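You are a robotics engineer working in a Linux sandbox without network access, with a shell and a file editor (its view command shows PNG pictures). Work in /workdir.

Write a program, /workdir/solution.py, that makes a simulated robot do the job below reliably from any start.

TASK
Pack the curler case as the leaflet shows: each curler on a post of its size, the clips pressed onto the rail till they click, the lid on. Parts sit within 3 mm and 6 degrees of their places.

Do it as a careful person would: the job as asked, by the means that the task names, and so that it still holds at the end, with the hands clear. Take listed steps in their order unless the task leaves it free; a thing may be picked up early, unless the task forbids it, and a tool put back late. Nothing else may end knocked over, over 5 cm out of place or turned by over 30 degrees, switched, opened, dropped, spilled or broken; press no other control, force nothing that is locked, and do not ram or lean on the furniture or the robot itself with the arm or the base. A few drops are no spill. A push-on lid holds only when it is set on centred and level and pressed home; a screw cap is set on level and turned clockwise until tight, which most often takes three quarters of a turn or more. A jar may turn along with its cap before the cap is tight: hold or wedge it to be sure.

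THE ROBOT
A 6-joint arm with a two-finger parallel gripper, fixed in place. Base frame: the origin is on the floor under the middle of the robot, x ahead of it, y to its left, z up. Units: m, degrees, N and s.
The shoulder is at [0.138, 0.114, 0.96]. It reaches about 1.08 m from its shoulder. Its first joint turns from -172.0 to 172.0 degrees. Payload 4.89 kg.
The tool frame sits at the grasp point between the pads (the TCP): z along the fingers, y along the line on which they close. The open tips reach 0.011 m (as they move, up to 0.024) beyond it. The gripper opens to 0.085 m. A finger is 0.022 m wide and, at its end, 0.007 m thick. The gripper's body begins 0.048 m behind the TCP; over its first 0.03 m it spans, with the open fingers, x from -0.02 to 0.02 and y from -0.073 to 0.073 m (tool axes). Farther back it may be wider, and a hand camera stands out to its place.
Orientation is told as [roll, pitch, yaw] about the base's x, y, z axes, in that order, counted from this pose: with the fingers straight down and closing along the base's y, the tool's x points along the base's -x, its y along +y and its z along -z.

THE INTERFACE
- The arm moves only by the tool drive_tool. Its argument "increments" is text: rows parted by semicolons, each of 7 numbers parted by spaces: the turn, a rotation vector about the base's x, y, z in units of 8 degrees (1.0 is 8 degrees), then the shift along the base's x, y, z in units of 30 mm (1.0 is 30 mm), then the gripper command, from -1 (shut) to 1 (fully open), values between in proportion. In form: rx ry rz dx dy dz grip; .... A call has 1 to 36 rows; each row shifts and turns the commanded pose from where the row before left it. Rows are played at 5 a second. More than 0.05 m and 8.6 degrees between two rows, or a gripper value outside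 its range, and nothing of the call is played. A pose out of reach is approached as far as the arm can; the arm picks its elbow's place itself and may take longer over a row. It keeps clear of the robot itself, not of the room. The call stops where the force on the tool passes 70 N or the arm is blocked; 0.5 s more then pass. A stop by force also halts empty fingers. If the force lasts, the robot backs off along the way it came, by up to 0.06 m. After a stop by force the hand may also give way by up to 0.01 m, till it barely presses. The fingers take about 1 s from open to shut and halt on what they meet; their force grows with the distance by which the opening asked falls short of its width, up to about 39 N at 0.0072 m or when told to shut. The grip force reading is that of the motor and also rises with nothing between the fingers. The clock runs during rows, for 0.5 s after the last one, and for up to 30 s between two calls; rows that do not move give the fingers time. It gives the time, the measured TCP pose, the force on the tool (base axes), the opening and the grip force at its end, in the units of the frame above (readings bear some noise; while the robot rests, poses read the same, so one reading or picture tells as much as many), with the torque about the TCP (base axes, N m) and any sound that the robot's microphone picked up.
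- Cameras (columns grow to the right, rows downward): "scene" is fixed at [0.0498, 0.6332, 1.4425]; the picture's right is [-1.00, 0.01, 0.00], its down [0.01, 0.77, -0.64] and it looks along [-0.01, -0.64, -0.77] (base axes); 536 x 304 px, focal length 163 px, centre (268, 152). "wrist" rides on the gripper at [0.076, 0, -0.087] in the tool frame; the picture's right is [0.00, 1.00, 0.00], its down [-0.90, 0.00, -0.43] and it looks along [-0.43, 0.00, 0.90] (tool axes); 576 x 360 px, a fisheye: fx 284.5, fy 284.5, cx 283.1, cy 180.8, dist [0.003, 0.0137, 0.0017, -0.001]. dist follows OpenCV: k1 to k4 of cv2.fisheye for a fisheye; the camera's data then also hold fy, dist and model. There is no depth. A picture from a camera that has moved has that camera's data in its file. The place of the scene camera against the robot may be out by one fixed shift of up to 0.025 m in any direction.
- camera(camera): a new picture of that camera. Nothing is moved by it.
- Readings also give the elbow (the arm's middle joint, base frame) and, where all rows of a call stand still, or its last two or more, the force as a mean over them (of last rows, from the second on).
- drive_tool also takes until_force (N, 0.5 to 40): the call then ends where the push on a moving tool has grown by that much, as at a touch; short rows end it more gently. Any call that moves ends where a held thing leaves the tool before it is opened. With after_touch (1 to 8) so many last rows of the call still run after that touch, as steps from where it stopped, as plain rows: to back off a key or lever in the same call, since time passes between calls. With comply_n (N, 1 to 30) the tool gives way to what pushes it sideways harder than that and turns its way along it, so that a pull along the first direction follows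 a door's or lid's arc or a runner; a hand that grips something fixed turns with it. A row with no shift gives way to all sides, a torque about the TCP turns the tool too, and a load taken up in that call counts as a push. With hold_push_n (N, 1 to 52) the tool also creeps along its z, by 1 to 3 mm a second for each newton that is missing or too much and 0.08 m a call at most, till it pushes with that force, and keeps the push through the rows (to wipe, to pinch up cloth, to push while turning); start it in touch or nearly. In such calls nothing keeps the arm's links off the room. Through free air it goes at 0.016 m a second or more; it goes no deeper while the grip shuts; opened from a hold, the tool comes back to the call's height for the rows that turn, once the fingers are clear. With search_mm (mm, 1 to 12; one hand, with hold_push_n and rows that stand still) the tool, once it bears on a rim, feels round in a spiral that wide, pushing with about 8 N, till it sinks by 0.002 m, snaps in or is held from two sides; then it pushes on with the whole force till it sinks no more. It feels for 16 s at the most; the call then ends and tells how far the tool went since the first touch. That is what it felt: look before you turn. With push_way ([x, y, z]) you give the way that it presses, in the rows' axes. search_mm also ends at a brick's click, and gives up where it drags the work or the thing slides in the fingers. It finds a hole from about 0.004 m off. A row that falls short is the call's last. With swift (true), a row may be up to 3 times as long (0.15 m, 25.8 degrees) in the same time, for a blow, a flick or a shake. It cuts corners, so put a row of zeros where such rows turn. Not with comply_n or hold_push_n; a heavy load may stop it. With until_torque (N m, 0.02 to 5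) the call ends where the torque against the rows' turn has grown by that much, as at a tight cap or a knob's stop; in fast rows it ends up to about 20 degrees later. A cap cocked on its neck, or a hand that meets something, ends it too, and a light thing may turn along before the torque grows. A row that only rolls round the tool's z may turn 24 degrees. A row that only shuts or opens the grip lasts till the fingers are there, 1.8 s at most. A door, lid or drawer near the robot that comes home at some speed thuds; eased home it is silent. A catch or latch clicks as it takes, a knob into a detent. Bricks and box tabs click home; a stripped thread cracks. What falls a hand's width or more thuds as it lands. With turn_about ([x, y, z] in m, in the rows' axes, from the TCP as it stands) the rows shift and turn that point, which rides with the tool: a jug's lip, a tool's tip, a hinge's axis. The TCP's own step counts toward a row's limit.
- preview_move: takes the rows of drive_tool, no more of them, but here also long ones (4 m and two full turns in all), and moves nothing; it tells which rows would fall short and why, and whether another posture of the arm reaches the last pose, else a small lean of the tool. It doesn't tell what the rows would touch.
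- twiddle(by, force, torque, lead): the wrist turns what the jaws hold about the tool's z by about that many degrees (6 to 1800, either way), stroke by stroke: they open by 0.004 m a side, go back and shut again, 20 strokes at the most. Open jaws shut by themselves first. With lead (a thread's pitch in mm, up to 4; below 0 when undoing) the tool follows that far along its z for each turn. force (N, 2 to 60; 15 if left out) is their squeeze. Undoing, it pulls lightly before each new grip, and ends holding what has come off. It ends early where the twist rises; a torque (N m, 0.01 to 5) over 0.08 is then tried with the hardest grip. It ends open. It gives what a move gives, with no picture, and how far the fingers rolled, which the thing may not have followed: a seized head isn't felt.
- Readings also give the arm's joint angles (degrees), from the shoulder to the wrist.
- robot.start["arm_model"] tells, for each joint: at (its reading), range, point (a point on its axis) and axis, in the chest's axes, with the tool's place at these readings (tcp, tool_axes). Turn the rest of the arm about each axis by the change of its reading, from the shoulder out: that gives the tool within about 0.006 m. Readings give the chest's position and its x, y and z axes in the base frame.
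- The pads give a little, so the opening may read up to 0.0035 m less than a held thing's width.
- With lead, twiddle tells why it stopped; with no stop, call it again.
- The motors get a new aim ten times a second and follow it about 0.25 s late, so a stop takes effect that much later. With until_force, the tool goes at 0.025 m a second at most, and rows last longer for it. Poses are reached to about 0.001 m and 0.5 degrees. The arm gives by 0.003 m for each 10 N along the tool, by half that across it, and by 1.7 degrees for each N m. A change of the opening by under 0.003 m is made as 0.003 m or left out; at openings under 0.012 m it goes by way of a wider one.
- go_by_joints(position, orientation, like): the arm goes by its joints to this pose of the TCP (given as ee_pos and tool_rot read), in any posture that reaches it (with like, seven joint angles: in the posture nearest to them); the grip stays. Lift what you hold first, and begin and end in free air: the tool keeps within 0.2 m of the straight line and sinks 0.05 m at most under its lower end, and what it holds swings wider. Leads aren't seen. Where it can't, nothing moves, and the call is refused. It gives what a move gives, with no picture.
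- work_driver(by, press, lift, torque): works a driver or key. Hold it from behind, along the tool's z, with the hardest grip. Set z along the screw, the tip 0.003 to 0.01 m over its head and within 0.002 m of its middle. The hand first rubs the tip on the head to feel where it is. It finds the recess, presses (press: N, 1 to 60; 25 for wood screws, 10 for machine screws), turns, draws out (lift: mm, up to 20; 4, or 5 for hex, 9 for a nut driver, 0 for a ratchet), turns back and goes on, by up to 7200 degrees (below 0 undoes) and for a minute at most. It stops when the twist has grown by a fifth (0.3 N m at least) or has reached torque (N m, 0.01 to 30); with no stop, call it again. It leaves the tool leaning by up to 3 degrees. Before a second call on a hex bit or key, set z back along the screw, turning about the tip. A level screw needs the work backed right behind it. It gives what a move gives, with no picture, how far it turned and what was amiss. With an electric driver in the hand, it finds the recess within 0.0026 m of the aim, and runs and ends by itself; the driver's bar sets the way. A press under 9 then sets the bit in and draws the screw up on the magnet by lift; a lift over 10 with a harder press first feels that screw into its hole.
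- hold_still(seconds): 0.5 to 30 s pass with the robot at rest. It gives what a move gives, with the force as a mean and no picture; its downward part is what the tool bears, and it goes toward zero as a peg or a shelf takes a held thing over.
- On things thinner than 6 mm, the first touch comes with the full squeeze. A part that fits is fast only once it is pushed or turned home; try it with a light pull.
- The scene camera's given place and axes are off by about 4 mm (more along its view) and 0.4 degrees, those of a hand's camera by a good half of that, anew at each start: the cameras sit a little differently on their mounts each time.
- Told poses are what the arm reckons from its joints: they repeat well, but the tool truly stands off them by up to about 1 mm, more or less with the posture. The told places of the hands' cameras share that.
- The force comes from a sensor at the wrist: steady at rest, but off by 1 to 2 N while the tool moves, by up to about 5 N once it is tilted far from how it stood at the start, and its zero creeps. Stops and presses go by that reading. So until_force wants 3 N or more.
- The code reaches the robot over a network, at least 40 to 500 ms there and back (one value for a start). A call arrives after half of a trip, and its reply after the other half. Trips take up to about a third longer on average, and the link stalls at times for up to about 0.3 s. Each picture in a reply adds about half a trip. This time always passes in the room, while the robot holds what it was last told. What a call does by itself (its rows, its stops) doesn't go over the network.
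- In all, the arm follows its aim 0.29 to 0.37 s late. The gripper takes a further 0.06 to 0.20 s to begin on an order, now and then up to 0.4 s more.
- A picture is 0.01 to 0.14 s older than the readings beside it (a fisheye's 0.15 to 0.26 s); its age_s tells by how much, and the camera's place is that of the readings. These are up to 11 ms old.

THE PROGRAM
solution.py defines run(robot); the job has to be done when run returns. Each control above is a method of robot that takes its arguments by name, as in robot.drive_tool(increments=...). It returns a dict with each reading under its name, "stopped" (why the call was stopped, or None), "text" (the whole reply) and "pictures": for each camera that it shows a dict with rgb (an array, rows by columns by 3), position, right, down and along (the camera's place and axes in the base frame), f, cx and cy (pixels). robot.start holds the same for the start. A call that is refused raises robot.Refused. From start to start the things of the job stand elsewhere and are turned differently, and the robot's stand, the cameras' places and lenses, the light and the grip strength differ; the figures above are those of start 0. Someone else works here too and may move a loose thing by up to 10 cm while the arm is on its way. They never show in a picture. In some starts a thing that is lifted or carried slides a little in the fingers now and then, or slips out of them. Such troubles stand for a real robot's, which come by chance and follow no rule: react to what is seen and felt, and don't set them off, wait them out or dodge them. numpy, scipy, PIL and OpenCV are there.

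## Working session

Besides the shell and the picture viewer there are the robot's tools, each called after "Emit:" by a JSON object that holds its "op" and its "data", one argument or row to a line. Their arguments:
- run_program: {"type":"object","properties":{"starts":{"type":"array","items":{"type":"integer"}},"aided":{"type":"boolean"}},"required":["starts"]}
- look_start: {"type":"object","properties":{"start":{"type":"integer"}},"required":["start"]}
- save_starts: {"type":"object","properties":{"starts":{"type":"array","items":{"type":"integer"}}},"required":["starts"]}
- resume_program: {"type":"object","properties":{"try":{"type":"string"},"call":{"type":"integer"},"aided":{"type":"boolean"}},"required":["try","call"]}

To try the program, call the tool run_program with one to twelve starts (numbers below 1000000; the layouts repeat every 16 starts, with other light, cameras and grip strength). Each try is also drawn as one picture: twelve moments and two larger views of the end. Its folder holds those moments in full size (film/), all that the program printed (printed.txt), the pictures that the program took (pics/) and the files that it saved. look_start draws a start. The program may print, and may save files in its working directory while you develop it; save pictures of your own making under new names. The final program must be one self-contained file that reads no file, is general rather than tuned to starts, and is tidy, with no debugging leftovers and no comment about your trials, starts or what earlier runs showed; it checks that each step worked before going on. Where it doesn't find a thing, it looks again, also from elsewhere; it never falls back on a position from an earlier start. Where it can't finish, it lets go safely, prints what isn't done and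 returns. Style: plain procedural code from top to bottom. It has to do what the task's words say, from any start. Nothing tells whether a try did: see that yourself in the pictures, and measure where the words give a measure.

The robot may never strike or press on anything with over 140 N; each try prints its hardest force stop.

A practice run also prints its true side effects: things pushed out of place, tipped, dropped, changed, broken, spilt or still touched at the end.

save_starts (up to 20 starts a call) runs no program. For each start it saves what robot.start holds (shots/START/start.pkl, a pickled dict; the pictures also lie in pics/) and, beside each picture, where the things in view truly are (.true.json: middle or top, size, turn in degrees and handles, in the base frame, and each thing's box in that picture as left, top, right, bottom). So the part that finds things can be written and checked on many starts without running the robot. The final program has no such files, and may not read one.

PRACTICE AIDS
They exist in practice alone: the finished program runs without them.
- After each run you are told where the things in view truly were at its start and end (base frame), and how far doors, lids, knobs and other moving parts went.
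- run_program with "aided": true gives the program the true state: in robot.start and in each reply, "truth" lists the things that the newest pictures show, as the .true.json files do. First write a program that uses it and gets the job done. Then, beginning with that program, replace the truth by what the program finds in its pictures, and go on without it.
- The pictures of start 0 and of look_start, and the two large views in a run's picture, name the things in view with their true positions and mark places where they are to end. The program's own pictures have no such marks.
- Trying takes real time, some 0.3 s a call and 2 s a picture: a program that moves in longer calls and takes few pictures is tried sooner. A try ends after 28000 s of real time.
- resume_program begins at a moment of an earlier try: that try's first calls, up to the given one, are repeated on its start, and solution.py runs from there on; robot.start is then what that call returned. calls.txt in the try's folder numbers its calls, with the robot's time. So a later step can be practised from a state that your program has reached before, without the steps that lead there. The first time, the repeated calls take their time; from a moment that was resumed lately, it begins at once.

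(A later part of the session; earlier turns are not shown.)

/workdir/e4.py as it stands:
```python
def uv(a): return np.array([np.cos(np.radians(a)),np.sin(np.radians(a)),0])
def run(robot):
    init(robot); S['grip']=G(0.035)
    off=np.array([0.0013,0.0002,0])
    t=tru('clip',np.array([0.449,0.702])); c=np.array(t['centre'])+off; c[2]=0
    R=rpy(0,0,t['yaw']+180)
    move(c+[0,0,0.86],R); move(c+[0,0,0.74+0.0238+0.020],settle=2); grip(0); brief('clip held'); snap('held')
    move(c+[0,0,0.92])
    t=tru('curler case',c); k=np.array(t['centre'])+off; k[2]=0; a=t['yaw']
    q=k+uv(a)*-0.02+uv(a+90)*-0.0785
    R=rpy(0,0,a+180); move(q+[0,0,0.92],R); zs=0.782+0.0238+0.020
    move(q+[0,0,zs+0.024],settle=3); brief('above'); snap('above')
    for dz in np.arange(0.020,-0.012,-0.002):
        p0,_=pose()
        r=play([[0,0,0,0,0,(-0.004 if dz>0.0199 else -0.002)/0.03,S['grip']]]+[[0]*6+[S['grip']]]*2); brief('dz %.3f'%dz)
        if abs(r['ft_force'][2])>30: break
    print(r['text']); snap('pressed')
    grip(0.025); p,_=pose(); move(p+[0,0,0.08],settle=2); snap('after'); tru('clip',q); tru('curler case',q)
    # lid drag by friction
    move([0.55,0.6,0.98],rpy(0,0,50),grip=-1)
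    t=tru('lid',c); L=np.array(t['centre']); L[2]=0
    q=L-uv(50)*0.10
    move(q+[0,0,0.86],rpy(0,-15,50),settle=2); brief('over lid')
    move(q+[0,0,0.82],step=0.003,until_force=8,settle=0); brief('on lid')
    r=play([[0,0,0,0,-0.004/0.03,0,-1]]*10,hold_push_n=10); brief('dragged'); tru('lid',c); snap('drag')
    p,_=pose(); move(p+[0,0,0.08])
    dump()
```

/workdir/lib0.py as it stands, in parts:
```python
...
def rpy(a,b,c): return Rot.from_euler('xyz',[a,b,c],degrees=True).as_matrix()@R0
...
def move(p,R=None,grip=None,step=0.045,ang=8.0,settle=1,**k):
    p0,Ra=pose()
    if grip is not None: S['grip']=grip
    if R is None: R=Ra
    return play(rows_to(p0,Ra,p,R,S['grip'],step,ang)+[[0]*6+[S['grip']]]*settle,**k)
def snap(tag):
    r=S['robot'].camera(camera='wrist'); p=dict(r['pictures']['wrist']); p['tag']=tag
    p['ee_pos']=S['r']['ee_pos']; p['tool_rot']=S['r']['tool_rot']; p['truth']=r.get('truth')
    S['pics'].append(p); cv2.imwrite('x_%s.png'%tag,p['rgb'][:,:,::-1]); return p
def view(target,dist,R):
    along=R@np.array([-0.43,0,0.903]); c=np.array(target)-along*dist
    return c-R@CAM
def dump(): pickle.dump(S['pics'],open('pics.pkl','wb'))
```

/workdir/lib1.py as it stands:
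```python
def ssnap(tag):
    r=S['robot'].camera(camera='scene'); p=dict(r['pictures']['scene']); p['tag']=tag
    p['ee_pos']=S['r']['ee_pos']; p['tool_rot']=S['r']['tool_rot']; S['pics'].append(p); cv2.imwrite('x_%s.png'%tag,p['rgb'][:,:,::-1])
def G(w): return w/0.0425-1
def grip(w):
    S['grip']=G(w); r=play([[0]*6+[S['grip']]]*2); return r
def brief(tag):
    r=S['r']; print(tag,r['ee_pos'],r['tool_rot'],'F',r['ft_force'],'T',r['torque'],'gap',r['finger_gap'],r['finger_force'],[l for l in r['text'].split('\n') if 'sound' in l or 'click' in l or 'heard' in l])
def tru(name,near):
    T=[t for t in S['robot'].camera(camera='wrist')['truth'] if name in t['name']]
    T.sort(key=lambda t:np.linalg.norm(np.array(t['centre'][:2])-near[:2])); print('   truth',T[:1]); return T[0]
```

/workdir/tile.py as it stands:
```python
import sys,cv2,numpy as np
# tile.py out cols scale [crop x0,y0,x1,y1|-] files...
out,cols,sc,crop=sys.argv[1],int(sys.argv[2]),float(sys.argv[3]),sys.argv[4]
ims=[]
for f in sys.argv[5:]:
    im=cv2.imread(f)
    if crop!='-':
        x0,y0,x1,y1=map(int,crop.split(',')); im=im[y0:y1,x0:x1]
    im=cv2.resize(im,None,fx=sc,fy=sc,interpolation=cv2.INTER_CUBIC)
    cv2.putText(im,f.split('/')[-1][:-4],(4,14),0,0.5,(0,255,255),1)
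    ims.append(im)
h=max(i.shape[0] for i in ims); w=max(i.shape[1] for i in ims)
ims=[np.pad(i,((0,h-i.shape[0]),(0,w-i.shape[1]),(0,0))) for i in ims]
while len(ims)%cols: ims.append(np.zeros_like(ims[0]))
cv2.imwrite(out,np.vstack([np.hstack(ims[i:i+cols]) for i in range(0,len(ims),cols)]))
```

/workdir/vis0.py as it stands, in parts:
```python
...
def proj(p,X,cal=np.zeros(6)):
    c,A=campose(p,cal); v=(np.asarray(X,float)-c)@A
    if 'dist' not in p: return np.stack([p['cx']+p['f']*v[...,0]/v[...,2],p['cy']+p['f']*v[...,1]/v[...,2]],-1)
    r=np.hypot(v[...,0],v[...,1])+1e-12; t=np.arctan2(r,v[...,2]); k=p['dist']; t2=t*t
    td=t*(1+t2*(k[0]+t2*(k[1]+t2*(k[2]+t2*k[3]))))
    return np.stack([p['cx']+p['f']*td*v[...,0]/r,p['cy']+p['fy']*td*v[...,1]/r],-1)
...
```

Emit:
{"op": "resume_program", "data": {
  "try": "005_start3",
  "call": 87,
  "aided": true
}}

```text
start 3: the program ran to its end; ended at 178 s after 40 calls; force stops 0; side effects: none; picture: runs/006_start3/film.png
truly, at the start (base frame, m): curler case middle [0.58, 0.4, 0.781], turned -90.0 degrees; large curler middle [0.415, 0.095, 0.77], turned 90.0 degrees; large curler middle [0.683, 0.616, 0.77], turned 118.0 degrees; large curler middle [0.482, 0.032, 0.77], turned -127.0 degrees; large curler middle [0.653, 0.101, 0.77], turned -128.0 degrees; medium curler middle [0.589, 0.206, 0.77], turned 68.0 degrees; medium curler middle [0.763, 0.105, 0.77], turned 31.0 degrees; medium curler middle [0.519, 0.103, 0.77], turned 149.0 degrees; medium curler middle [0.514, 0.221, 0.77], turned 163.0 degrees; small curler middle [0.764, 0.043, 0.77], turned -83.0 degrees; small curler middle [0.48, -0.06, 0.77], turned -98.0 degrees; small curler middle [0.579, 0.087, 0.77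], turned -131.0 degrees; small curler middle [0.67, 0.183, 0.77], turned -101.0 degrees; curler case lid middle [0.668, 0.793, 0.791], turned 9.0 degrees; curler clip middle [0.469, 0.712, 0.748], turned -67.0 degrees; curler clip middle [0.478, 0.922, 0.748], turned -82.0 degrees
truly, at the end (base frame, m): curler case middle [0.567, 0.478, 0.781], turned -71.0 degrees; large curler middle [0.414, 0.063, 0.77], turned 95.0 degrees; large curler middle [0.683, 0.616, 0.77], turned 118.0 degrees; large curler middle [0.639, 0.469, 0.812], turned -106.0 degrees; large curler middle [0.618, 0.417, 0.802], turned -113.0 degrees; medium curler middle [0.589, 0.206, 0.77], turned 68.0 degrees; medium curler middle [0.763, 0.105, 0.77], turned 31.0 degrees; medium curler middle [0.519, 0.103, 0.77], turned 149.0 degrees; medium curler middle [0.514, 0.221, 0.77], turned 163.0 degrees; small curler middle [0.764, 0.043, 0.77], turned -83.0 degrees; small curler middle [0.548, 0.302, 0.77], turned -101.0 degrees; small curler middle [0.579, 0.087, 0.77], turned -131.0 degrees; small curler middle [0.67, 0.183, 0.77], turned -101.0 degrees; curler case lid middle [0.666, 0.779, 0.791], turned 12.0 degrees; curler clip middle [0.639, 0.693, 0.834], turned -11.0 degrees; curler clip middle [0.478, 0.922, 0.748], turned -82.0 degrees
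 [0.0, -0.4, -0.1] T [0.06, 0.03, 0.02] gap 0.0156 29.4 []
dz 0.004 [0.6273, 0.71, 0.8819] [-0.4, 0.4, 173.9] F [0.3, -0.6, 0.1] T [0.07, 0.07, 0.01] gap 0.0156 29.7 []
dz 0.002 [0.6271, 0.7098, 0.8794] [-0.4, 0.5, 173.9] F [0.2, -0.4, 0.0] T [0.05, 0.03, 0.01] gap 0.0156 30.3 []
dz 0.000 [0.6272, 0.7097, 0.8776] [-0.4, 0.4, 173.9] F [-0.1, -0.4, -0.4] T [0.07, 0.02, 0.01] gap 0.0156 29.6 []
dz -0.002 [0.6271, 0.7095, 0.8759] [-0.4, 0.4, 173.9] F [0.2, -0.3, -0.1] T [0.05, 0.06, 0.01] gap 0.0156 29.9 []
dz -0.004 [0.6272, 0.7096, 0.8738] [-0.4, 0.4, 173.9] F [0.2, -0.5, -0.4] T [0.07, 0.07, 0.02] gap 0.0156 30.3 []
dz -0.006 [0.6272, 0.7096, 0.872] [-0.4, 0.5, 173.9] F [-0.2, -0.6, -0.4] T [0.09, -0.02, 0.0] gap 0.0156 29.9 []
dz -0.008 [0.627, 0.7097, 0.8699] [-0.4, 0.4, 173.9] F [0.0, -0.1, 0.1] T [0.03, 0.0, 0.0] gap 0.0156 30.2 []
dz -0.010 [0.6271, 0.7099, 0.868] [-0.4, 0.4, 173.9] F [0.2, -0.3, 0.0] T [0.04, 0.05, 0.0] gap 0.0156 30.1 []
time_s: 162.3
ee_pos: [0.6271, 0.7099, 0.868]
tool_rot: [-0.4, 0.4, 173.9]
ft_force: [0.2, -0.3, 0.0]
mean force: [0.21, -0.48, -0.21]
torque: [0.04, 0.05, 0.0]
finger_gap: 0.0156
finger_force: 30.1
joint angles: [42.9, 72.1, 0.0, 15.2, 87.9, 90.1, -131.0]
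elbow: [0.351, 0.2809, 1.09]
joints allow a turn about the tool's z of: [300.0, -40.0]
chest position: [0.0001, -0.0, 0.96]
chest axes: [[1.0, 0.0, 0.0], [0.0, 1.0, 0.0], [0.0, 0.0, 1.0]]
   truth [{'name': 'curler clip', 'centre': [0.626, 0.709, 0.834], 'size': [0.026, 0.017, 0.037], 'yaw': -8.0, 'tilt': 0, 'foot_top_z': [0.816, 0.853]}]
   truth [{'name': 'curler case lid', 'centre': [0.669, 0.794, 0.791], 'size': [0.264, 0.204, 0.102], 'yaw': 9.0, 'tilt': 0, 'foot_top_z': [0.74, 0.842]}]
   truth [{'name': 'curler case lid', 'centre': [0.669, 0.794, 0.791], 'size': [0.264, 0.204, 0.102], 'yaw': 9.0, 'tilt': 0, 'foot_top_z': [0.74, 0.842]}]
over lid [0.6046, 0.7174, 0.86] [0.3, -14.7, 49.9] F [0.1, -1.0, -0.8] T [0.14, 0.02, 0.03] gap 0.0 23.4 []
STOP stopped in row 4: the force on the tool changed by as much as was asked; the commanded pose now lies on the row's line, as far along as the tool got
on lid [0.6049, 0.7173, 0.8578] [0.3, -14.7, 49.9] F [-0.1, -1.4, -0.5] T [0.17, -0.01, 0.02] gap 0.0 23.2 []
dragged [0.6096, 0.6836, 0.8418] [0.1, -15.4, 49.9] F [2.5, 3.2, 11.2] T [0.2, -0.11, 0.0] gap 0.0 19.9 []
   truth [{'name': 'curler case lid', 'centre': [0.666, 0.78, 0.791], 'size': [0.264, 0.204, 0.102], 'yaw': 12.0, 'tilt': 0, 'foot_top_z': [0.74, 0.842]}]
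```

```bash
cd /workdir; sed -i "s/if name in t\['name'\]/if t['name'].endswith(name)/" lib1.py; python3 - <<'E'
s=open('e4.py').read()
i=s.index('    # lid drag')
s=s[:i]+'''    move([0.55,0.6,0.98],rpy(0,0,50),grip=1)
    t=tru('lid',c); L=np.array(t['centre']); L[2]=0; L+=off
    for k,(yaw,pit,d) in enumerate([(50,-20,.3),(9,-30,.25),(99,-30,.25),(9,-50,.22)]):
        R=rpy(0,pit,yaw); move(view(L+[0,0,0.83],d,R),R,settle=3); snap('lid%d'%k); brief('view')
    R=rpy(0,-45,9); z=0.82+0.002+0.024*0.707+0.011*0.707
    P=L+[0,0,z]-uv(9)*0.012
    move(P+[0,0,0.05],R,grip=G(0.05)); move(P,step=0.004,until_force=4); brief('at handle'); snap('handle'); grip(0); brief('handle'); snap('handle2')
    move(P+[0,0,0.03],step=0.01,settle=3); brief('lifted'); tru('lid',c); snap('lifted'); ssnap('lifted_s')
    move(P+[0,0,0.03]+[0,-0.03,0],step=0.01,settle=3); brief('lifted'); tru('lid',c)
    dump()
'''
open('e4.py','w').write(s)
E
cat lib0.py lib1.py e4.py > solution.py
```

```text
(no output)
```

Emit:
{"op": "resume_program", "data": {
  "try": "005_start3",
  "call": 87,
  "aided": true
}}

```text
start 3: the program ran to its end; ended at 195 s after 53 calls; force stops 0; side effects: hc lid is still touched; picture: runs/007_start3/film.png
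truly, at the start (base frame, m): curler case middle [0.58, 0.4, 0.781], turned -90.0 degrees; large curler middle [0.415, 0.095, 0.77], turned 90.0 degrees; large curler middle [0.683, 0.616, 0.77], turned 118.0 degrees; large curler middle [0.482, 0.032, 0.77], turned -127.0 degrees; large curler middle [0.653, 0.101, 0.77], turned -128.0 degrees; medium curler middle [0.589, 0.206, 0.77], turned 68.0 degrees; medium curler middle [0.763, 0.105, 0.77], turned 31.0 degrees; medium curler middle [0.519, 0.103, 0.77], turned 149.0 degrees; medium curler middle [0.514, 0.221, 0.77], turned 163.0 degrees; small curler middle [0.764, 0.043, 0.77], turned -83.0 degrees; small curler middle [0.48, -0.06, 0.77], turned -98.0 degrees; small curler middle [0.579, 0.087, 0.77], turned -131.0 degrees; small curler middle [0.67, 0.183, 0.77], turned -101.0 degrees; curler case lid middle [0.668, 0.793, 0.791], turned 9.0 degrees; curler clip middle [0.469, 0.712, 0.748], turned -67.0 degrees; curler clip middle [0.478, 0.922, 0.748], turned -82.0 degrees
truly, at the end (base frame, m): curler case middle [0.568, 0.478, 0.781], turned -71.0 degrees; large curler middle [0.683, 0.616, 0.77], turned 118.0 degrees; medium curler middle [0.763, 0.105, 0.77], turned 31.0 degrees; small curler middle [0.764, 0.043, 0.77], turned -83.0 degrees; curler case lid middle [0.668, 0.764, 0.821], turned 9.0 degrees; curler clip middle [0.487, 0.472, 0.801], turned -71.0 degrees; curler clip middle [0.478, 0.922, 0.748], turned -82.0 degrees; curler clip middle [0.529, 0.636, 0.748], turned 25.0 degrees; curler clip middle [0.405, 0.53, 0.748], turned 80.0 degrees; curler clip middle [0.48, 0.819, 0.748], turned 138.0 degrees; curler clip middle [0.428, 0.379, 0.748], turned 50.0 degrees
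 gap 0.0156 30.1 []
dz -0.006 [0.4873, 0.4718, 0.8262] [-0.2, 0.1, 109.0] F [-6.1, -1.7, 13.9] T [0.07, 0.09, -0.05] gap 0.0156 29.7 ['heard: snap']
dz -0.008 [0.4872, 0.4718, 0.8262] [-0.2, 0.1, 109.0] F [-4.9, -3.4, 18.4] T [0.03, 0.09, -0.04] gap 0.0156 29.6 []
dz -0.010 [0.4873, 0.4718, 0.8262] [-0.2, 0.1, 109.0] F [-8.3, -3.8, 23.2] T [-0.01, 0.14, -0.05] gap 0.0156 29.2 []
time_s: 163.0
ee_pos: [0.4873, 0.4718, 0.8262]
tool_rot: [-0.2, 0.1, 109.0]
ft_force: [-8.3, -3.8, 23.2]
mean force: [-8.34, -4.02, 23.09]
torque: [-0.01, 0.14, -0.05]
finger_gap: 0.0156
finger_force: 29.2
joint angles: [35.7, 31.8, 0.0, 98.6, 130.4, 90.1, -73.2]
elbow: [0.2381, 0.1361, 1.321]
joints allow a turn about the tool's z of: [240.0, -100.0]
chest position: [-0.0004, -0.0004, 0.96]
chest axes: [[1.0, 0.0, 0.0006], [0.0, 1.0, 0.0005], [-0.0006, -0.0005, 1.0]]
   truth [{'name': 'curler clip', 'centre': [0.487, 0.472, 0.801], 'size': [0.026, 0.017, 0.037], 'yaw': -71.0, 'tilt': 0, 'foot_top_z': [0.782, 0.819]}]
   truth [{'name': 'curler case', 'centre': [0.568, 0.478, 0.781], 'size': [0.272, 0.212, 0.082], 'yaw': -71.0, 'tilt': 0, 'foot_top_z': [0.74, 0.822]}]
   truth [{'name': 'curler case lid', 'centre': [0.669, 0.794, 0.791], 'size': [0.264, 0.204, 0.102], 'yaw': 9.0, 'tilt': 0, 'foot_top_z': [0.74, 0.842]}]
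view [0.5979, 0.7075, 0.9844] [0.0, -20.0, 50.1] F [-0.6, -1.8, -1.1] T [0.27, -0.11, 0.02] gap 0.0852 0.1 []
view [0.5753, 0.7787, 0.9346] [0.2, -30.5, 9.0] F [0.4, -2.0, -1.1] T [0.23, -0.01, 0.15] gap 0.0852 0.0 []
view [0.6859, 0.6987, 0.9352] [-0.2, -29.7, 99.2] F [-1.5, -1.3, -0.2] T [0.2, -0.18, -0.16] gap 0.0852 0.0 []
view [0.5744, 0.7789, 0.8868] [0.1, -50.2, 8.8] F [0.7, -2.3, -1.3] T [0.17, -0.1, 0.3] gap 0.0852 0.0 []
at handle [0.6589, 0.792, 0.8476] [0.0, -44.8, 8.9] F [0.3, -2.1, -0.9] T [0.16, -0.06, 0.24] gap 0.05 0.0 []
handle [0.6589, 0.792, 0.8474] [0.0, -44.9, 8.9] F [1.1, -1.1, 0.0] T [0.19, -0.49, 0.32] gap 0.018 29.9 []
lifted [0.6577, 0.7924, 0.8761] [0.0, -44.8, 8.9] F [0.6, -2.1, -3.9] T [0.18, -0.02, 0.23] gap 0.018 29.7 []
   truth [{'name': 'curler case lid', 'centre': [0.668, 0.794, 0.82], 'size': [0.264, 0.204, 0.102], 'yaw': 9.0, 'tilt': 0, 'foot_top_z': [0.769, 0.871]}]
lifted [0.6588, 0.7623, 0.8776] [0.0, -44.8, 8.9] F [0.3, -2.0, -4.1] T [0.16, -0.07, 0.24] gap 0.018 29.7 []
   truth [{'name': 'curler case lid', 'centre': [0.668, 0.764, 0.821], 'size': [0.264, 0.204, 0.102], 'yaw': 9.0, 'tilt': 0, 'foot_top_z': [0.77, 0.872]}]
```

```bash
cd /workdir; d=$(ls -d runs/007*); cut -c1-200 $d/printed.txt; python3 tile.py v/a.png 3 1 - $d/x_*.png
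```

```text
   truth [{'name': 'curler clip', 'centre': [0.449, 0.702, 0.758], 'size': [0.026, 0.017, 0.037], 'yaw': -60.0, 'tilt': 0, 'foot_top_z': [0.74, 0.777]}]
clip held [0.4499, 0.7027, 0.7842] [0.0, -0.1, 120.1] F [0.3, -0.6, -0.2] T [0.06, 0.08, 0.0] gap 0.0156 29.4 []
   truth [{'name': 'curler case', 'centre': [0.567, 0.478, 0.781], 'size': [0.272, 0.212, 0.082], 'yaw': -71.0, 'tilt': 0, 'foot_top_z': [0.74, 0.822]}]
above [0.4881, 0.4716, 0.8501] [0.3, 0.1, 109.1] F [0.3, -0.3, -0.3] T [0.04, 0.06, 0.03] gap 0.0156 29.9 []
dz 0.020 [0.4882, 0.4718, 0.8466] [0.3, 0.1, 109.1] F [-0.1, -0.2, 0.0] T [0.02, 0.0, 0.01] gap 0.0156 29.6 []
dz 0.018 [0.4883, 0.4718, 0.8443] [0.3, 0.1, 109.1] F [0.1, -0.5, -0.2] T [0.07, 0.05, 0.02] gap 0.0156 29.6 []
dz 0.016 [0.4883, 0.4717, 0.8421] [0.3, 0.1, 109.1] F [0.7, -0.4, 0.1] T [0.04, 0.13, 0.0] gap 0.0156 29.8 []
dz 0.014 [0.4877, 0.4717, 0.8406] [0.4, 0.1, 109.1] F [-1.0, -0.8, 1.7] T [0.01, 0.11, -0.01] gap 0.0156 29.8 []
dz 0.012 [0.4876, 0.4713, 0.8384] [0.3, 0.1, 109.1] F [-0.1, -0.9, -0.1] T [0.07, 0.13, -0.01] gap 0.0156 30.1 []
dz 0.010 [0.4875, 0.4716, 0.8367] [0.3, 0.1, 109.1] F [-0.1, -0.7, 0.2] T [0.08, 0.07, 0.01] gap 0.0156 29.2 []
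dz 0.008 [0.4874, 0.4715, 0.8344] [0.3, 0.1, 109.1] F [-0.2, -0.4, -0.2] T [0.01, 0.05, -0.01] gap 0.0156 29.9 []
dz 0.006 [0.4875, 0.4716, 0.8323] [0.3, 0.1, 109.1] F [0.1, -0.7, 0.0] T [0.05, 0.06, 0.0] gap 0.0156 29.6 []
dz 0.004 [0.4872, 0.4714, 0.8302] [0.3, 0.1, 109.1] F [0.1, -0.3, 0.0] T [0.04, 0.06, 0.02] gap 0.0156 29.8 []
dz 0.002 [0.4873, 0.4717, 0.8283] [0.3, 0.0, 109.1] F [-0.4, 0.5, -0.2] T [0.07, 0.03, 0.01] gap 0.0156 29.7 []
dz 0.000 [0.4871, 0.4716, 0.8277] [0.0, 0.2, 109.0] F [-1.4, -0.2, 2.7] T [0.06, 0.07, 0.0] gap 0.0156 30.1 []
dz -0.002 [0.4872, 0.4716, 0.8276] [0.1, 0.1, 109.0] F [-4.2, -0.7, 7.1] T [0.04, 0.15, -0.06] gap 0.0156 30.0 []
dz -0.004 [0.4872, 0.4716, 0.8274] [0.1, 0.1, 108.9] F [-5.3, -1.8, 11.5] T [0.07, 0.17, -0.06] gap 0.0156 30.1 []
dz -0.006 [0.4873, 0.4718, 0.8262] [-0.2, 0.1, 109.0] F [-6.1, -1.7, 13.9] T [0.07, 0.09, -0.05] gap 0.0156 29.7 ['heard: snap']
dz -0.008 [0.4872, 0.4718, 0.8262] [-0.2, 0.1, 109.0] F [-4.9, -3.4, 18.4] T [0.03, 0.09, -0.04] gap 0.0156 29.6 []
dz -0.010 [0.4873, 0.4718, 0.8262] [-0.2, 0.1, 109.0] F [-8.3, -3.8, 23.2] T [-0.01, 0.14, -0.05] gap 0.0156 29.2 []
time_s: 163.0
ee_pos: [0.4873, 0.4718, 0.8262]
tool_rot: [-0.2, 0.1, 109.0]
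ft_force: [-8.3, -3.8, 23.2]
mean force: [-8.34, -4.02, 23.09]
torque: [-0.01, 0.14, -0.05]
finger_gap: 0.0156
finger_force: 29.2
joint angles: [35.7, 31.8, 0.0, 98.6, 130.4, 90.1, -73.2]
elbow: [0.2381, 0.1361, 1.321]
joints allow a turn about the tool's z of: [240.0, -100.0]
chest position: [-0.0004, -0.0004, 0.96]
chest axes: [[1.0, 0.0, 0.0006], [0.0, 1.0, 0.0005], [-0.0006, -0.0005, 1.0]]
   truth [{'name': 'curler clip', 'centre': [0.487, 0.472, 0.801], 'size': [0.026, 0.017, 0.037], 'yaw': -71.0, 'tilt': 0, 'foot_top_z': [0.782, 0.819]}]
   truth [{'name': 'curler case', 'centre': [0.568, 0.478, 0.781], 'size': [0.272, 0.212, 0.082], 'yaw': -71.0, 'tilt': 0, 'foot_top_z': [0.74, 0.822]}]
   truth [{'name': 'curler case lid', 'centre': [0.669, 0.794, 0.791], 'size': [0.264, 0.204, 0.102], 'yaw': 9.0, 'tilt': 0, 'foot_top_z': [0.74, 0.842]}]
view [0.5979, 0.7075, 0.9844] [0.0, -20.0, 50.1] F [-0.6, -1.8, -1.1] T [0.27, -0.11, 0.02] gap 0.0852 0.1 []
view [0.5753, 0.7787, 0.9346] [0.2, -30.5, 9.0] F [0.4, -2.0, -1.1] T [0.23, -0.01, 0.15] gap 0.0852 0.0 []
view [0.6859, 0.6987, 0.9352] [-0.2, -29.7, 99.2] F [-1.5, -1.3, -0.2] T [0.2, -0.18, -0.16] gap 0.0852 0.0 []
view [0.5744, 0.7789, 0.8868] [0.1, -50.2, 8.8] F [0.7, -2.3, -1.3] T [0.17, -0.1, 0.3] gap 0.0852 0.0 []
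at handle [0.6589, 0.792, 0.8476] [0.0, -44.8, 8.9] F [0.3, -2.1, -0.9] T [0.16, -0.06, 0.24] gap 0.05 0.0 []
handle [0.6589, 0.792, 0.8474] [0.0, -44.9, 8.9] F [1.1, -1.1, 0.0] T [0.19, -0.49, 0.32] gap 0.018 29.9 []
lifted [0.6577, 0.7924, 0.8761] [0.0, -44.8, 8.9] F [0.6, -2.1, -3.9] T [0.18, -0.02, 0.23] gap 0.018 29.7 []
   truth [{'name': 'curler case lid', 'centre': [0.668, 0.794, 0.82], 'size': [0.264, 0.204, 0.102], 'yaw': 9.0, 'tilt': 0, 'foot_top_z': [0.769, 0.871]}]
lifted [0.6588, 0.7623, 0.8776] [0.0, -44.8, 8.9] F [0.3, -2.0, -4.1] T [0.16, -0.07, 0.24] gap 0.018 29.7 []
   truth [{'name': 'curler case lid', 'centre': [0.668, 0.764, 0.821], 'size': [0.264, 0.204, 0.102], 'yaw': 9.0, 'tilt': 0, 'foot_top_z': [0.77, 0.872]}]
```

View /workdir/v/a.png

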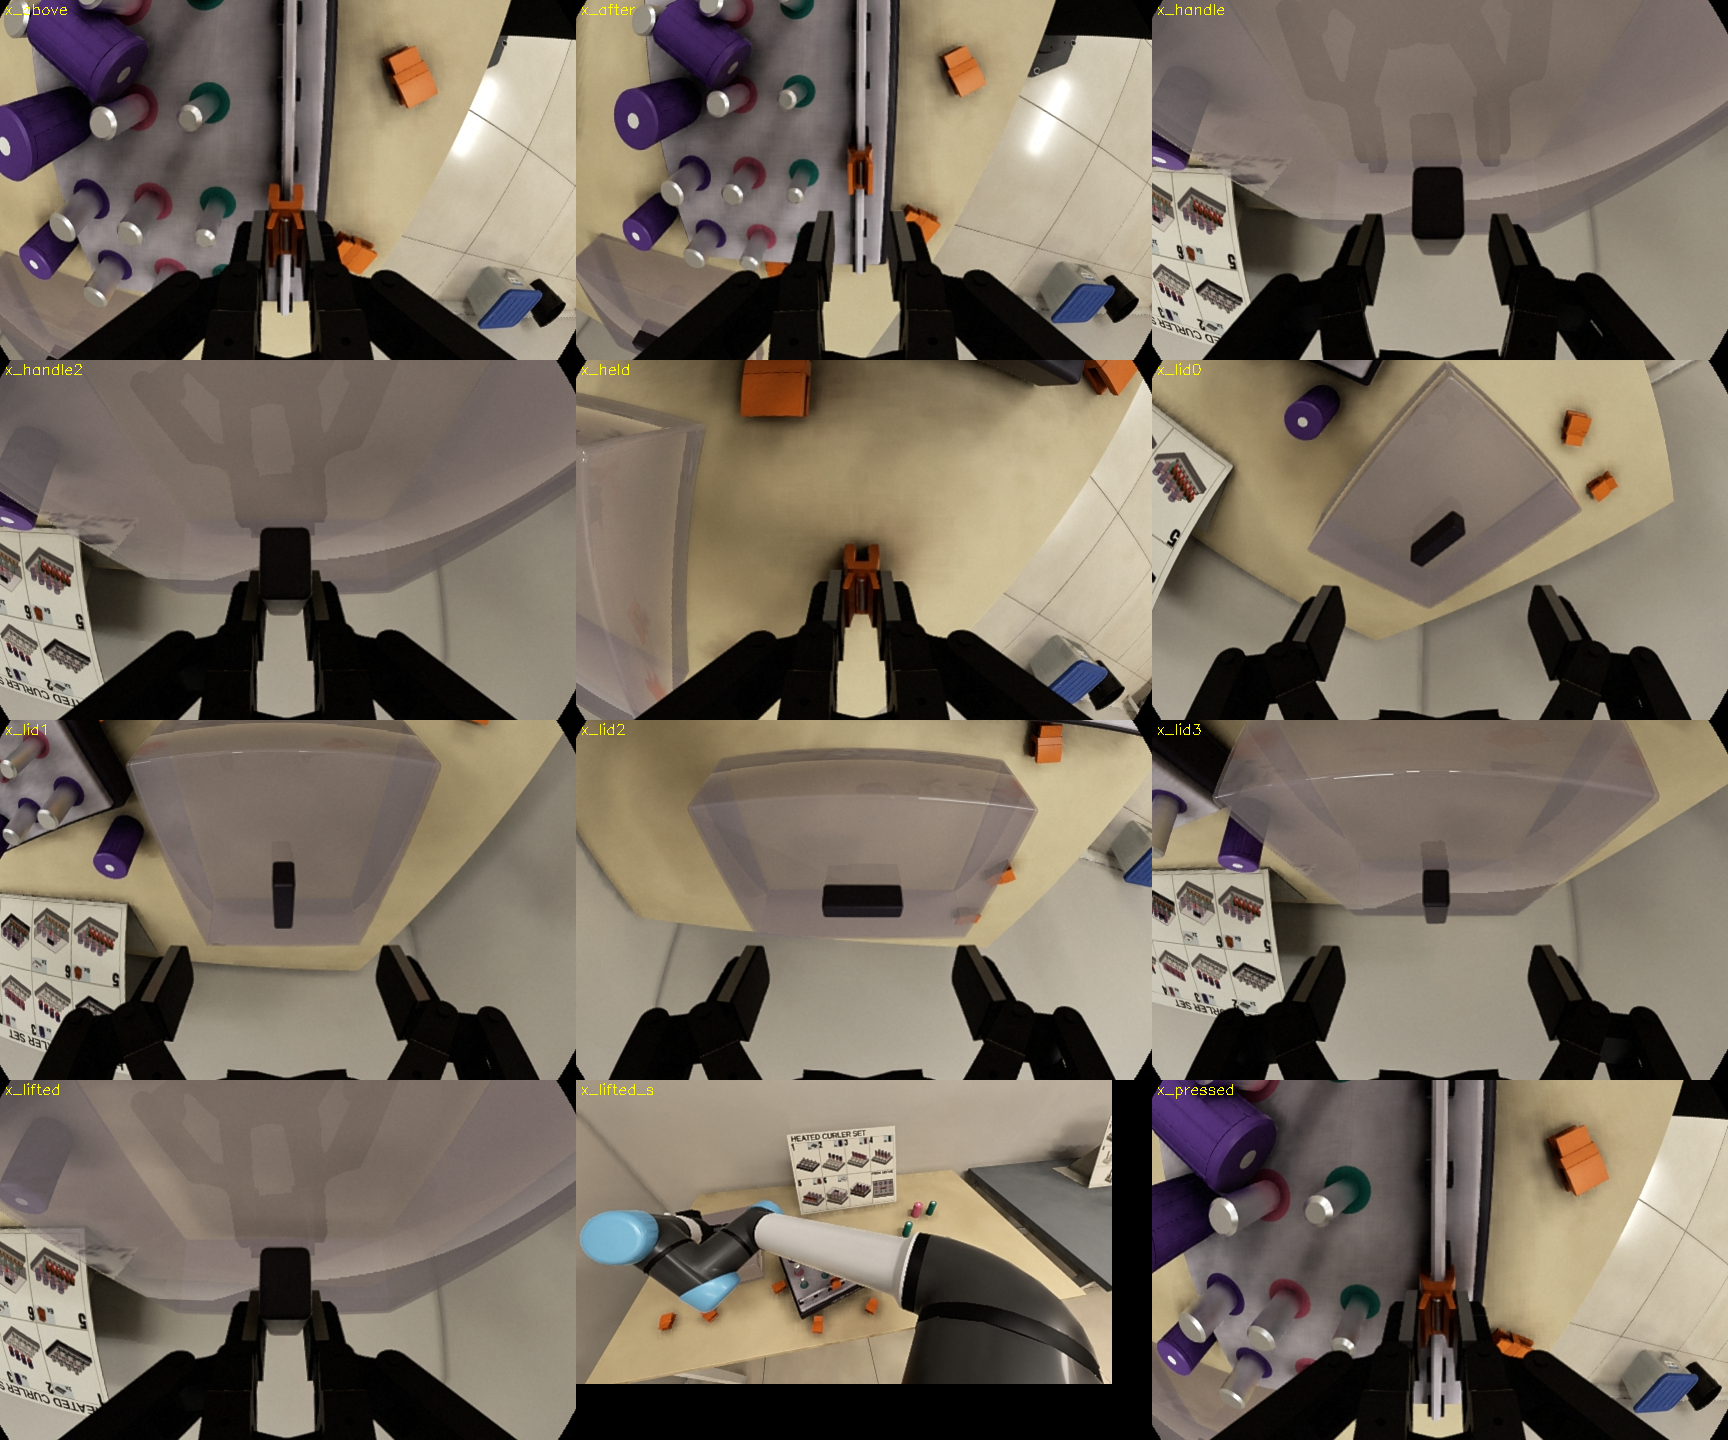

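Emit:
{"op": "save_starts", "data": {
  "starts": [16,17,18,19,20,21,22,23,24,25,26,27,28,29,30,31,34,37,46,53]
}}

```text
shots/16: start.pkl, pics/000_scene.true.json, pics/000_wrist.true.json
shots/17: start.pkl, pics/000_scene.true.json, pics/000_wrist.true.json
shots/18: start.pkl, pics/000_scene.true.json, pics/000_wrist.true.json
shots/19: start.pkl, pics/000_scene.true.json, pics/000_wrist.true.json
shots/20: start.pkl, pics/000_scene.true.json, pics/000_wrist.true.json
shots/21: start.pkl, pics/000_scene.true.json, pics/000_wrist.true.json
shots/22: start.pkl, pics/000_scene.true.json, pics/000_wrist.true.json
shots/23: start.pkl, pics/000_scene.true.json, pics/000_wrist.true.json
shots/24: start.pkl, pics/000_scene.true.json, pics/000_wrist.true.json
shots/25: start.pkl, pics/000_scene.true.json, pics/000_wrist.true.json
shots/26: start.pkl, pics/000_scene.true.json, pics/000_wrist.true.json
shots/27: start.pkl, pics/000_scene.true.json, pics/000_wrist.true.json
shots/28: start.pkl, pics/000_scene.true.json, pics/000_wrist.true.json
shots/29: start.pkl, pics/000_scene.true.json, pics/000_wrist.true.json
shots/30: start.pkl, pics/000_scene.true.json, pics/000_wrist.true.json
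shots/31: start.pkl, pics/000_scene.true.json, pics/000_wrist.true.json
shots/34: start.pkl, pics/000_scene.true.json, pics/000_wrist.true.json
shots/37: start.pkl, pics/000_scene.true.json, pics/000_wrist.true.json
shots/46: start.pkl, pics/000_scene.true.json, pics/000_wrist.true.json
shots/53: start.pkl, pics/000_scene.true.json, pics/000_wrist.true.json
```

```bash
cd /workdir; cat > t4.py <<'E'
from vis0 import *
import json,os
np.set_printoptions(linewidth=200,precision=2,suppress=True)
ims=[]
for s in sorted(map(int,os.listdir('shots'))):
    d=pickle.load(open(f'shots/{s}/start.pkl','rb'))
    out='%2d'%s
    for cam in ('wrist','scene'):
        p=d['pictures'][cam]; T=json.load(open(f'shots/{s}/pics/000_{cam}.true.json'))['things']
        case=[t for t in T if t['name']=='curler case'][0]
        g=np.stack(np.meshgrid(np.arange(-.4,.4,.01),np.arange(-.2,.2,.01)),-1).reshape(-1,2); a=np.radians(case['yaw'])
        X=np.c_[case['centre'][:2]+g@np.array([[np.cos(a),np.sin(a)],[-np.sin(a),np.cos(a)]]),np.full(len(g),.74)]
        uv=np.round(proj(p,X)).astype(int); H,W=p['rgb'].shape[:2]
        m=(uv[:,0]>0)&(uv[:,0]<W)&(uv[:,1]>0)&(uv[:,1]<(220 if cam=='wrist' else H))
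        px=p['rgb'][uv[m,1],uv[m,0]].astype(float); 
        if len(px)<100: out+=' '*30; continue
        px=px[px.sum(1)>np.percentile(px.sum(1),50)]
        t=np.median(px,0); out+=' %s %s %s'%(cam,t,t/t[1])
    print(out, d['ee_pos'], case['centre'],case['yaw'])
    if s>=16: ims.append(cv2.resize(d['pictures']['wrist']['rgb'],None,fx=.66,fy=.66,interpolation=cv2.INTER_AREA))
cv2.imwrite('v/a.png',np.vstack([np.hstack(ims[i:i+4]) for i in range(0,20,4)])[:,:,::-1])
E
python3 t4.py
```

```text
 0 wrist [180. 171. 149.] [1.05 1.   0.87] scene [162. 148. 130.] [1.09 1.   0.88] [0.5124, -0.1479, 1.0921] [0.553, 0.257, 0.781] -46.0
 1 wrist [188. 160. 125.] [1.18 1.   0.78] scene [161. 146. 120.] [1.1  1.   0.82] [0.2439, -0.4781, 1.0548] [0.401, -0.601, 0.781] -135.0
 2 wrist [168. 155. 132.] [1.08 1.   0.85] scene [181. 161. 134.] [1.12 1.   0.83] [0.3498, 0.3914, 1.0709] [0.53, 0.45, 0.781] -90.0
 3 wrist [189. 173. 145.] [1.09 1.   0.84] scene [184. 160. 126.] [1.15 1.   0.79] [0.5597, -0.0262, 1.0476] [0.58, 0.4, 0.781] -90.0
 4 wrist [217. 204. 177.] [1.06 1.   0.87] scene [176. 162. 138.] [1.09 1.   0.85] [0.5266, -0.0847, 1.0381] [0.532, 0.423, 0.781] -91.0
 5 wrist [224. 183. 139.] [1.22 1.   0.76] scene [177. 164. 133.] [1.08 1.   0.81] [0.5423, 0.1414, 1.0191] [0.591, 0.073, 0.781] 90.0
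 6                               scene [174. 156. 121.] [1.12 1.   0.78] [0.1607, 0.4601, 1.0112] [0.63, 0.45, 0.781] -90.0
 7 wrist [183. 169. 143.] [1.08 1.   0.85] scene [154. 144. 116.] [1.07 1.   0.81] [0.6, -0.0529, 1.0099] [0.644, 0.433, 0.781] -92.0
 8 wrist [176. 165. 137.] [1.07 1.   0.83] scene [160. 150. 128.] [1.07 1.   0.85] [0.5553, -0.0895, 1.1007] [0.58, 0.35, 0.781] -90.0
 9 wrist [202. 190. 157.] [1.06 1.   0.83] scene [160. 142. 113.] [1.13 1.   0.8 ] [0.3568, 0.3507, 1.0629] [0.73, 0.05, 0.781] -90.0
10 wrist [164. 155. 138.] [1.06 1.   0.89] scene [170. 152. 132.] [1.12 1.   0.87] [0.5036, -0.087, 1.0629] [0.678, 0.379, 0.781] -88.0
11 wrist [173. 159. 130.] [1.09 1.   0.82] scene [186. 161. 133.] [1.16 1.   0.83] [0.2307, 0.4874, 1.0996] [0.569, 0.475, 0.781] -92.0
12 wrist [205. 192. 177.] [1.07 1.   0.92] scene [185. 170. 146.] [1.09 1.   0.86] [0.4517, -0.046, 1.0465] [0.553, 0.505, 0.781] -89.0
13 wrist [203. 185. 157.] [1.1  1.   0.85] scene [161. 149. 123.] [1.08 1.   0.83] [0.5857, 0.0141, 1.0265] [0.644, 0.395, 0.781] -92.0
14 wrist [177. 151. 120.] [1.17 1.   0.79] scene [139. 125. 104.] [1.11 1.   0.83] [0.4806, 0.3467, 1.0927] [0.58, 0.35, 0.781] -90.0
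15 wrist [165. 157. 138.] [1.05 1.   0.88] scene [137. 129. 114.] [1.06 1.   0.88] [0.4754, 0.4187, 1.084] [0.73, 0.129, 0.781] -72.0
16 wrist [206. 191. 163.] [1.08 1.   0.85] scene [186. 170. 136.] [1.09 1.   0.8 ] [0.3324, 0.5111, 1.0595] [0.553, 0.257, 0.781] -46.0
17 wrist [159. 162. 149.] [0.98 1.   0.92] scene [191. 178. 158.] [1.07 1.   0.89] [0.0491, -0.4455, 1.0464] [0.401, -0.601, 0.781] -135.0
18 wrist [184. 168. 136.] [1.1  1.   0.81] scene [183. 162. 128.] [1.13 1.   0.79] [0.6305, 0.0783, 1.1007] [0.53, 0.45, 0.781] -90.0
19 wrist [216. 199. 160.] [1.09 1.   0.8 ] scene [179. 161. 138.] [1.11 1.   0.86] [0.3592, 0.2872, 1.0422] [0.58, 0.4, 0.781] -90.0
20 wrist [168. 164. 149.] [1.02 1.   0.91] scene [169. 168. 149.] [1.01 1.   0.89] [0.56, 0.1814, 1.0085] [0.532, 0.423, 0.781] -91.0
21 wrist [216. 206. 179.] [1.05 1.   0.87] scene [172. 159. 136.] [1.08 1.   0.86] [0.423, 0.3647, 1.0464] [0.591, 0.073, 0.781] 90.0
22 wrist [188. 179. 156.] [1.05 1.   0.87] scene [163. 149. 125.] [1.09 1.   0.84] [0.4404, 0.1907, 1.085] [0.63, 0.45, 0.781] -90.0
23                               scene [184. 166. 141.] [1.11 1.   0.85] [0.2103, 0.5978, 1.0695] [0.644, 0.433, 0.781] -92.0
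24 wrist [201. 188. 169.] [1.07 1.   0.9 ] scene [180. 166. 142.] [1.08 1.   0.86] [0.4839, 0.1, 1.085] [0.58, 0.35, 0.781] -90.0
25 wrist [204. 190. 164.] [1.07 1.   0.86] scene [200. 183. 157.] [1.09 1.   0.86] [0.3725, 0.3575, 1.0849] [0.73, 0.05, 0.781] -90.0
26 wrist [185. 169. 153.] [1.09 1.   0.91] scene [171. 157. 135.] [1.09 1.   0.86] [0.5965, -0.2225, 1.0842] [0.678, 0.379, 0.781] -88.0
27 wrist [216. 199. 170.] [1.09 1.   0.85] scene [189. 170. 141.] [1.11 1.   0.83] [0.5016, 0.2584, 1.055] [0.569, 0.475, 0.781] -92.0
28 wrist [200. 185. 153.] [1.08 1.   0.83] scene [177. 166. 144.] [1.07 1.   0.87] [0.2393, 0.4001, 1.0412] [0.553, 0.505, 0.781] -89.0
29 wrist [224. 207. 183.] [1.08 1.   0.88] scene [173. 150. 124.] [1.15 1.   0.83] [0.5235, 0.3275, 1.0814] [0.644, 0.395, 0.781] -92.0
30 wrist [155. 155. 143.] [1.   1.   0.92] scene [142. 135. 114.] [1.05 1.   0.84] [0.6017, -0.0629, 1.083] [0.58, 0.35, 0.781] -90.0
31 wrist [171. 162. 137.] [1.06 1.   0.85] scene [172. 167. 145.] [1.03 1.   0.87] [0.5295, 0.1837, 1.0725] [0.73, 0.129, 0.781] -72.0
34 wrist [166. 149. 127.] [1.11 1.   0.85] scene [142. 118.  97.] [1.2  1.   0.82] [0.4289, 0.4788, 1.0611] [0.53, 0.45, 0.781] -90.0
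37 wrist [212. 199. 179.] [1.07 1.   0.9 ] scene [202. 185. 158.] [1.09 1.   0.85] [0.519, 0.212, 0.9998] [0.591, 0.073, 0.781] 90.0
46 wrist [177. 167. 147.] [1.06 1.   0.88] scene [188. 178. 152.] [1.06 1.   0.85] [0.5101, -0.1694, 1.0601] [0.58, 0.35, 0.781] -90.0
53 wrist [178. 167. 144.] [1.07 1.   0.86] scene [155. 135. 110.] [1.15 1.   0.81] [0.5239, -0.2321, 1.0481] [0.591, 0.074, 0.781] 90.0
```

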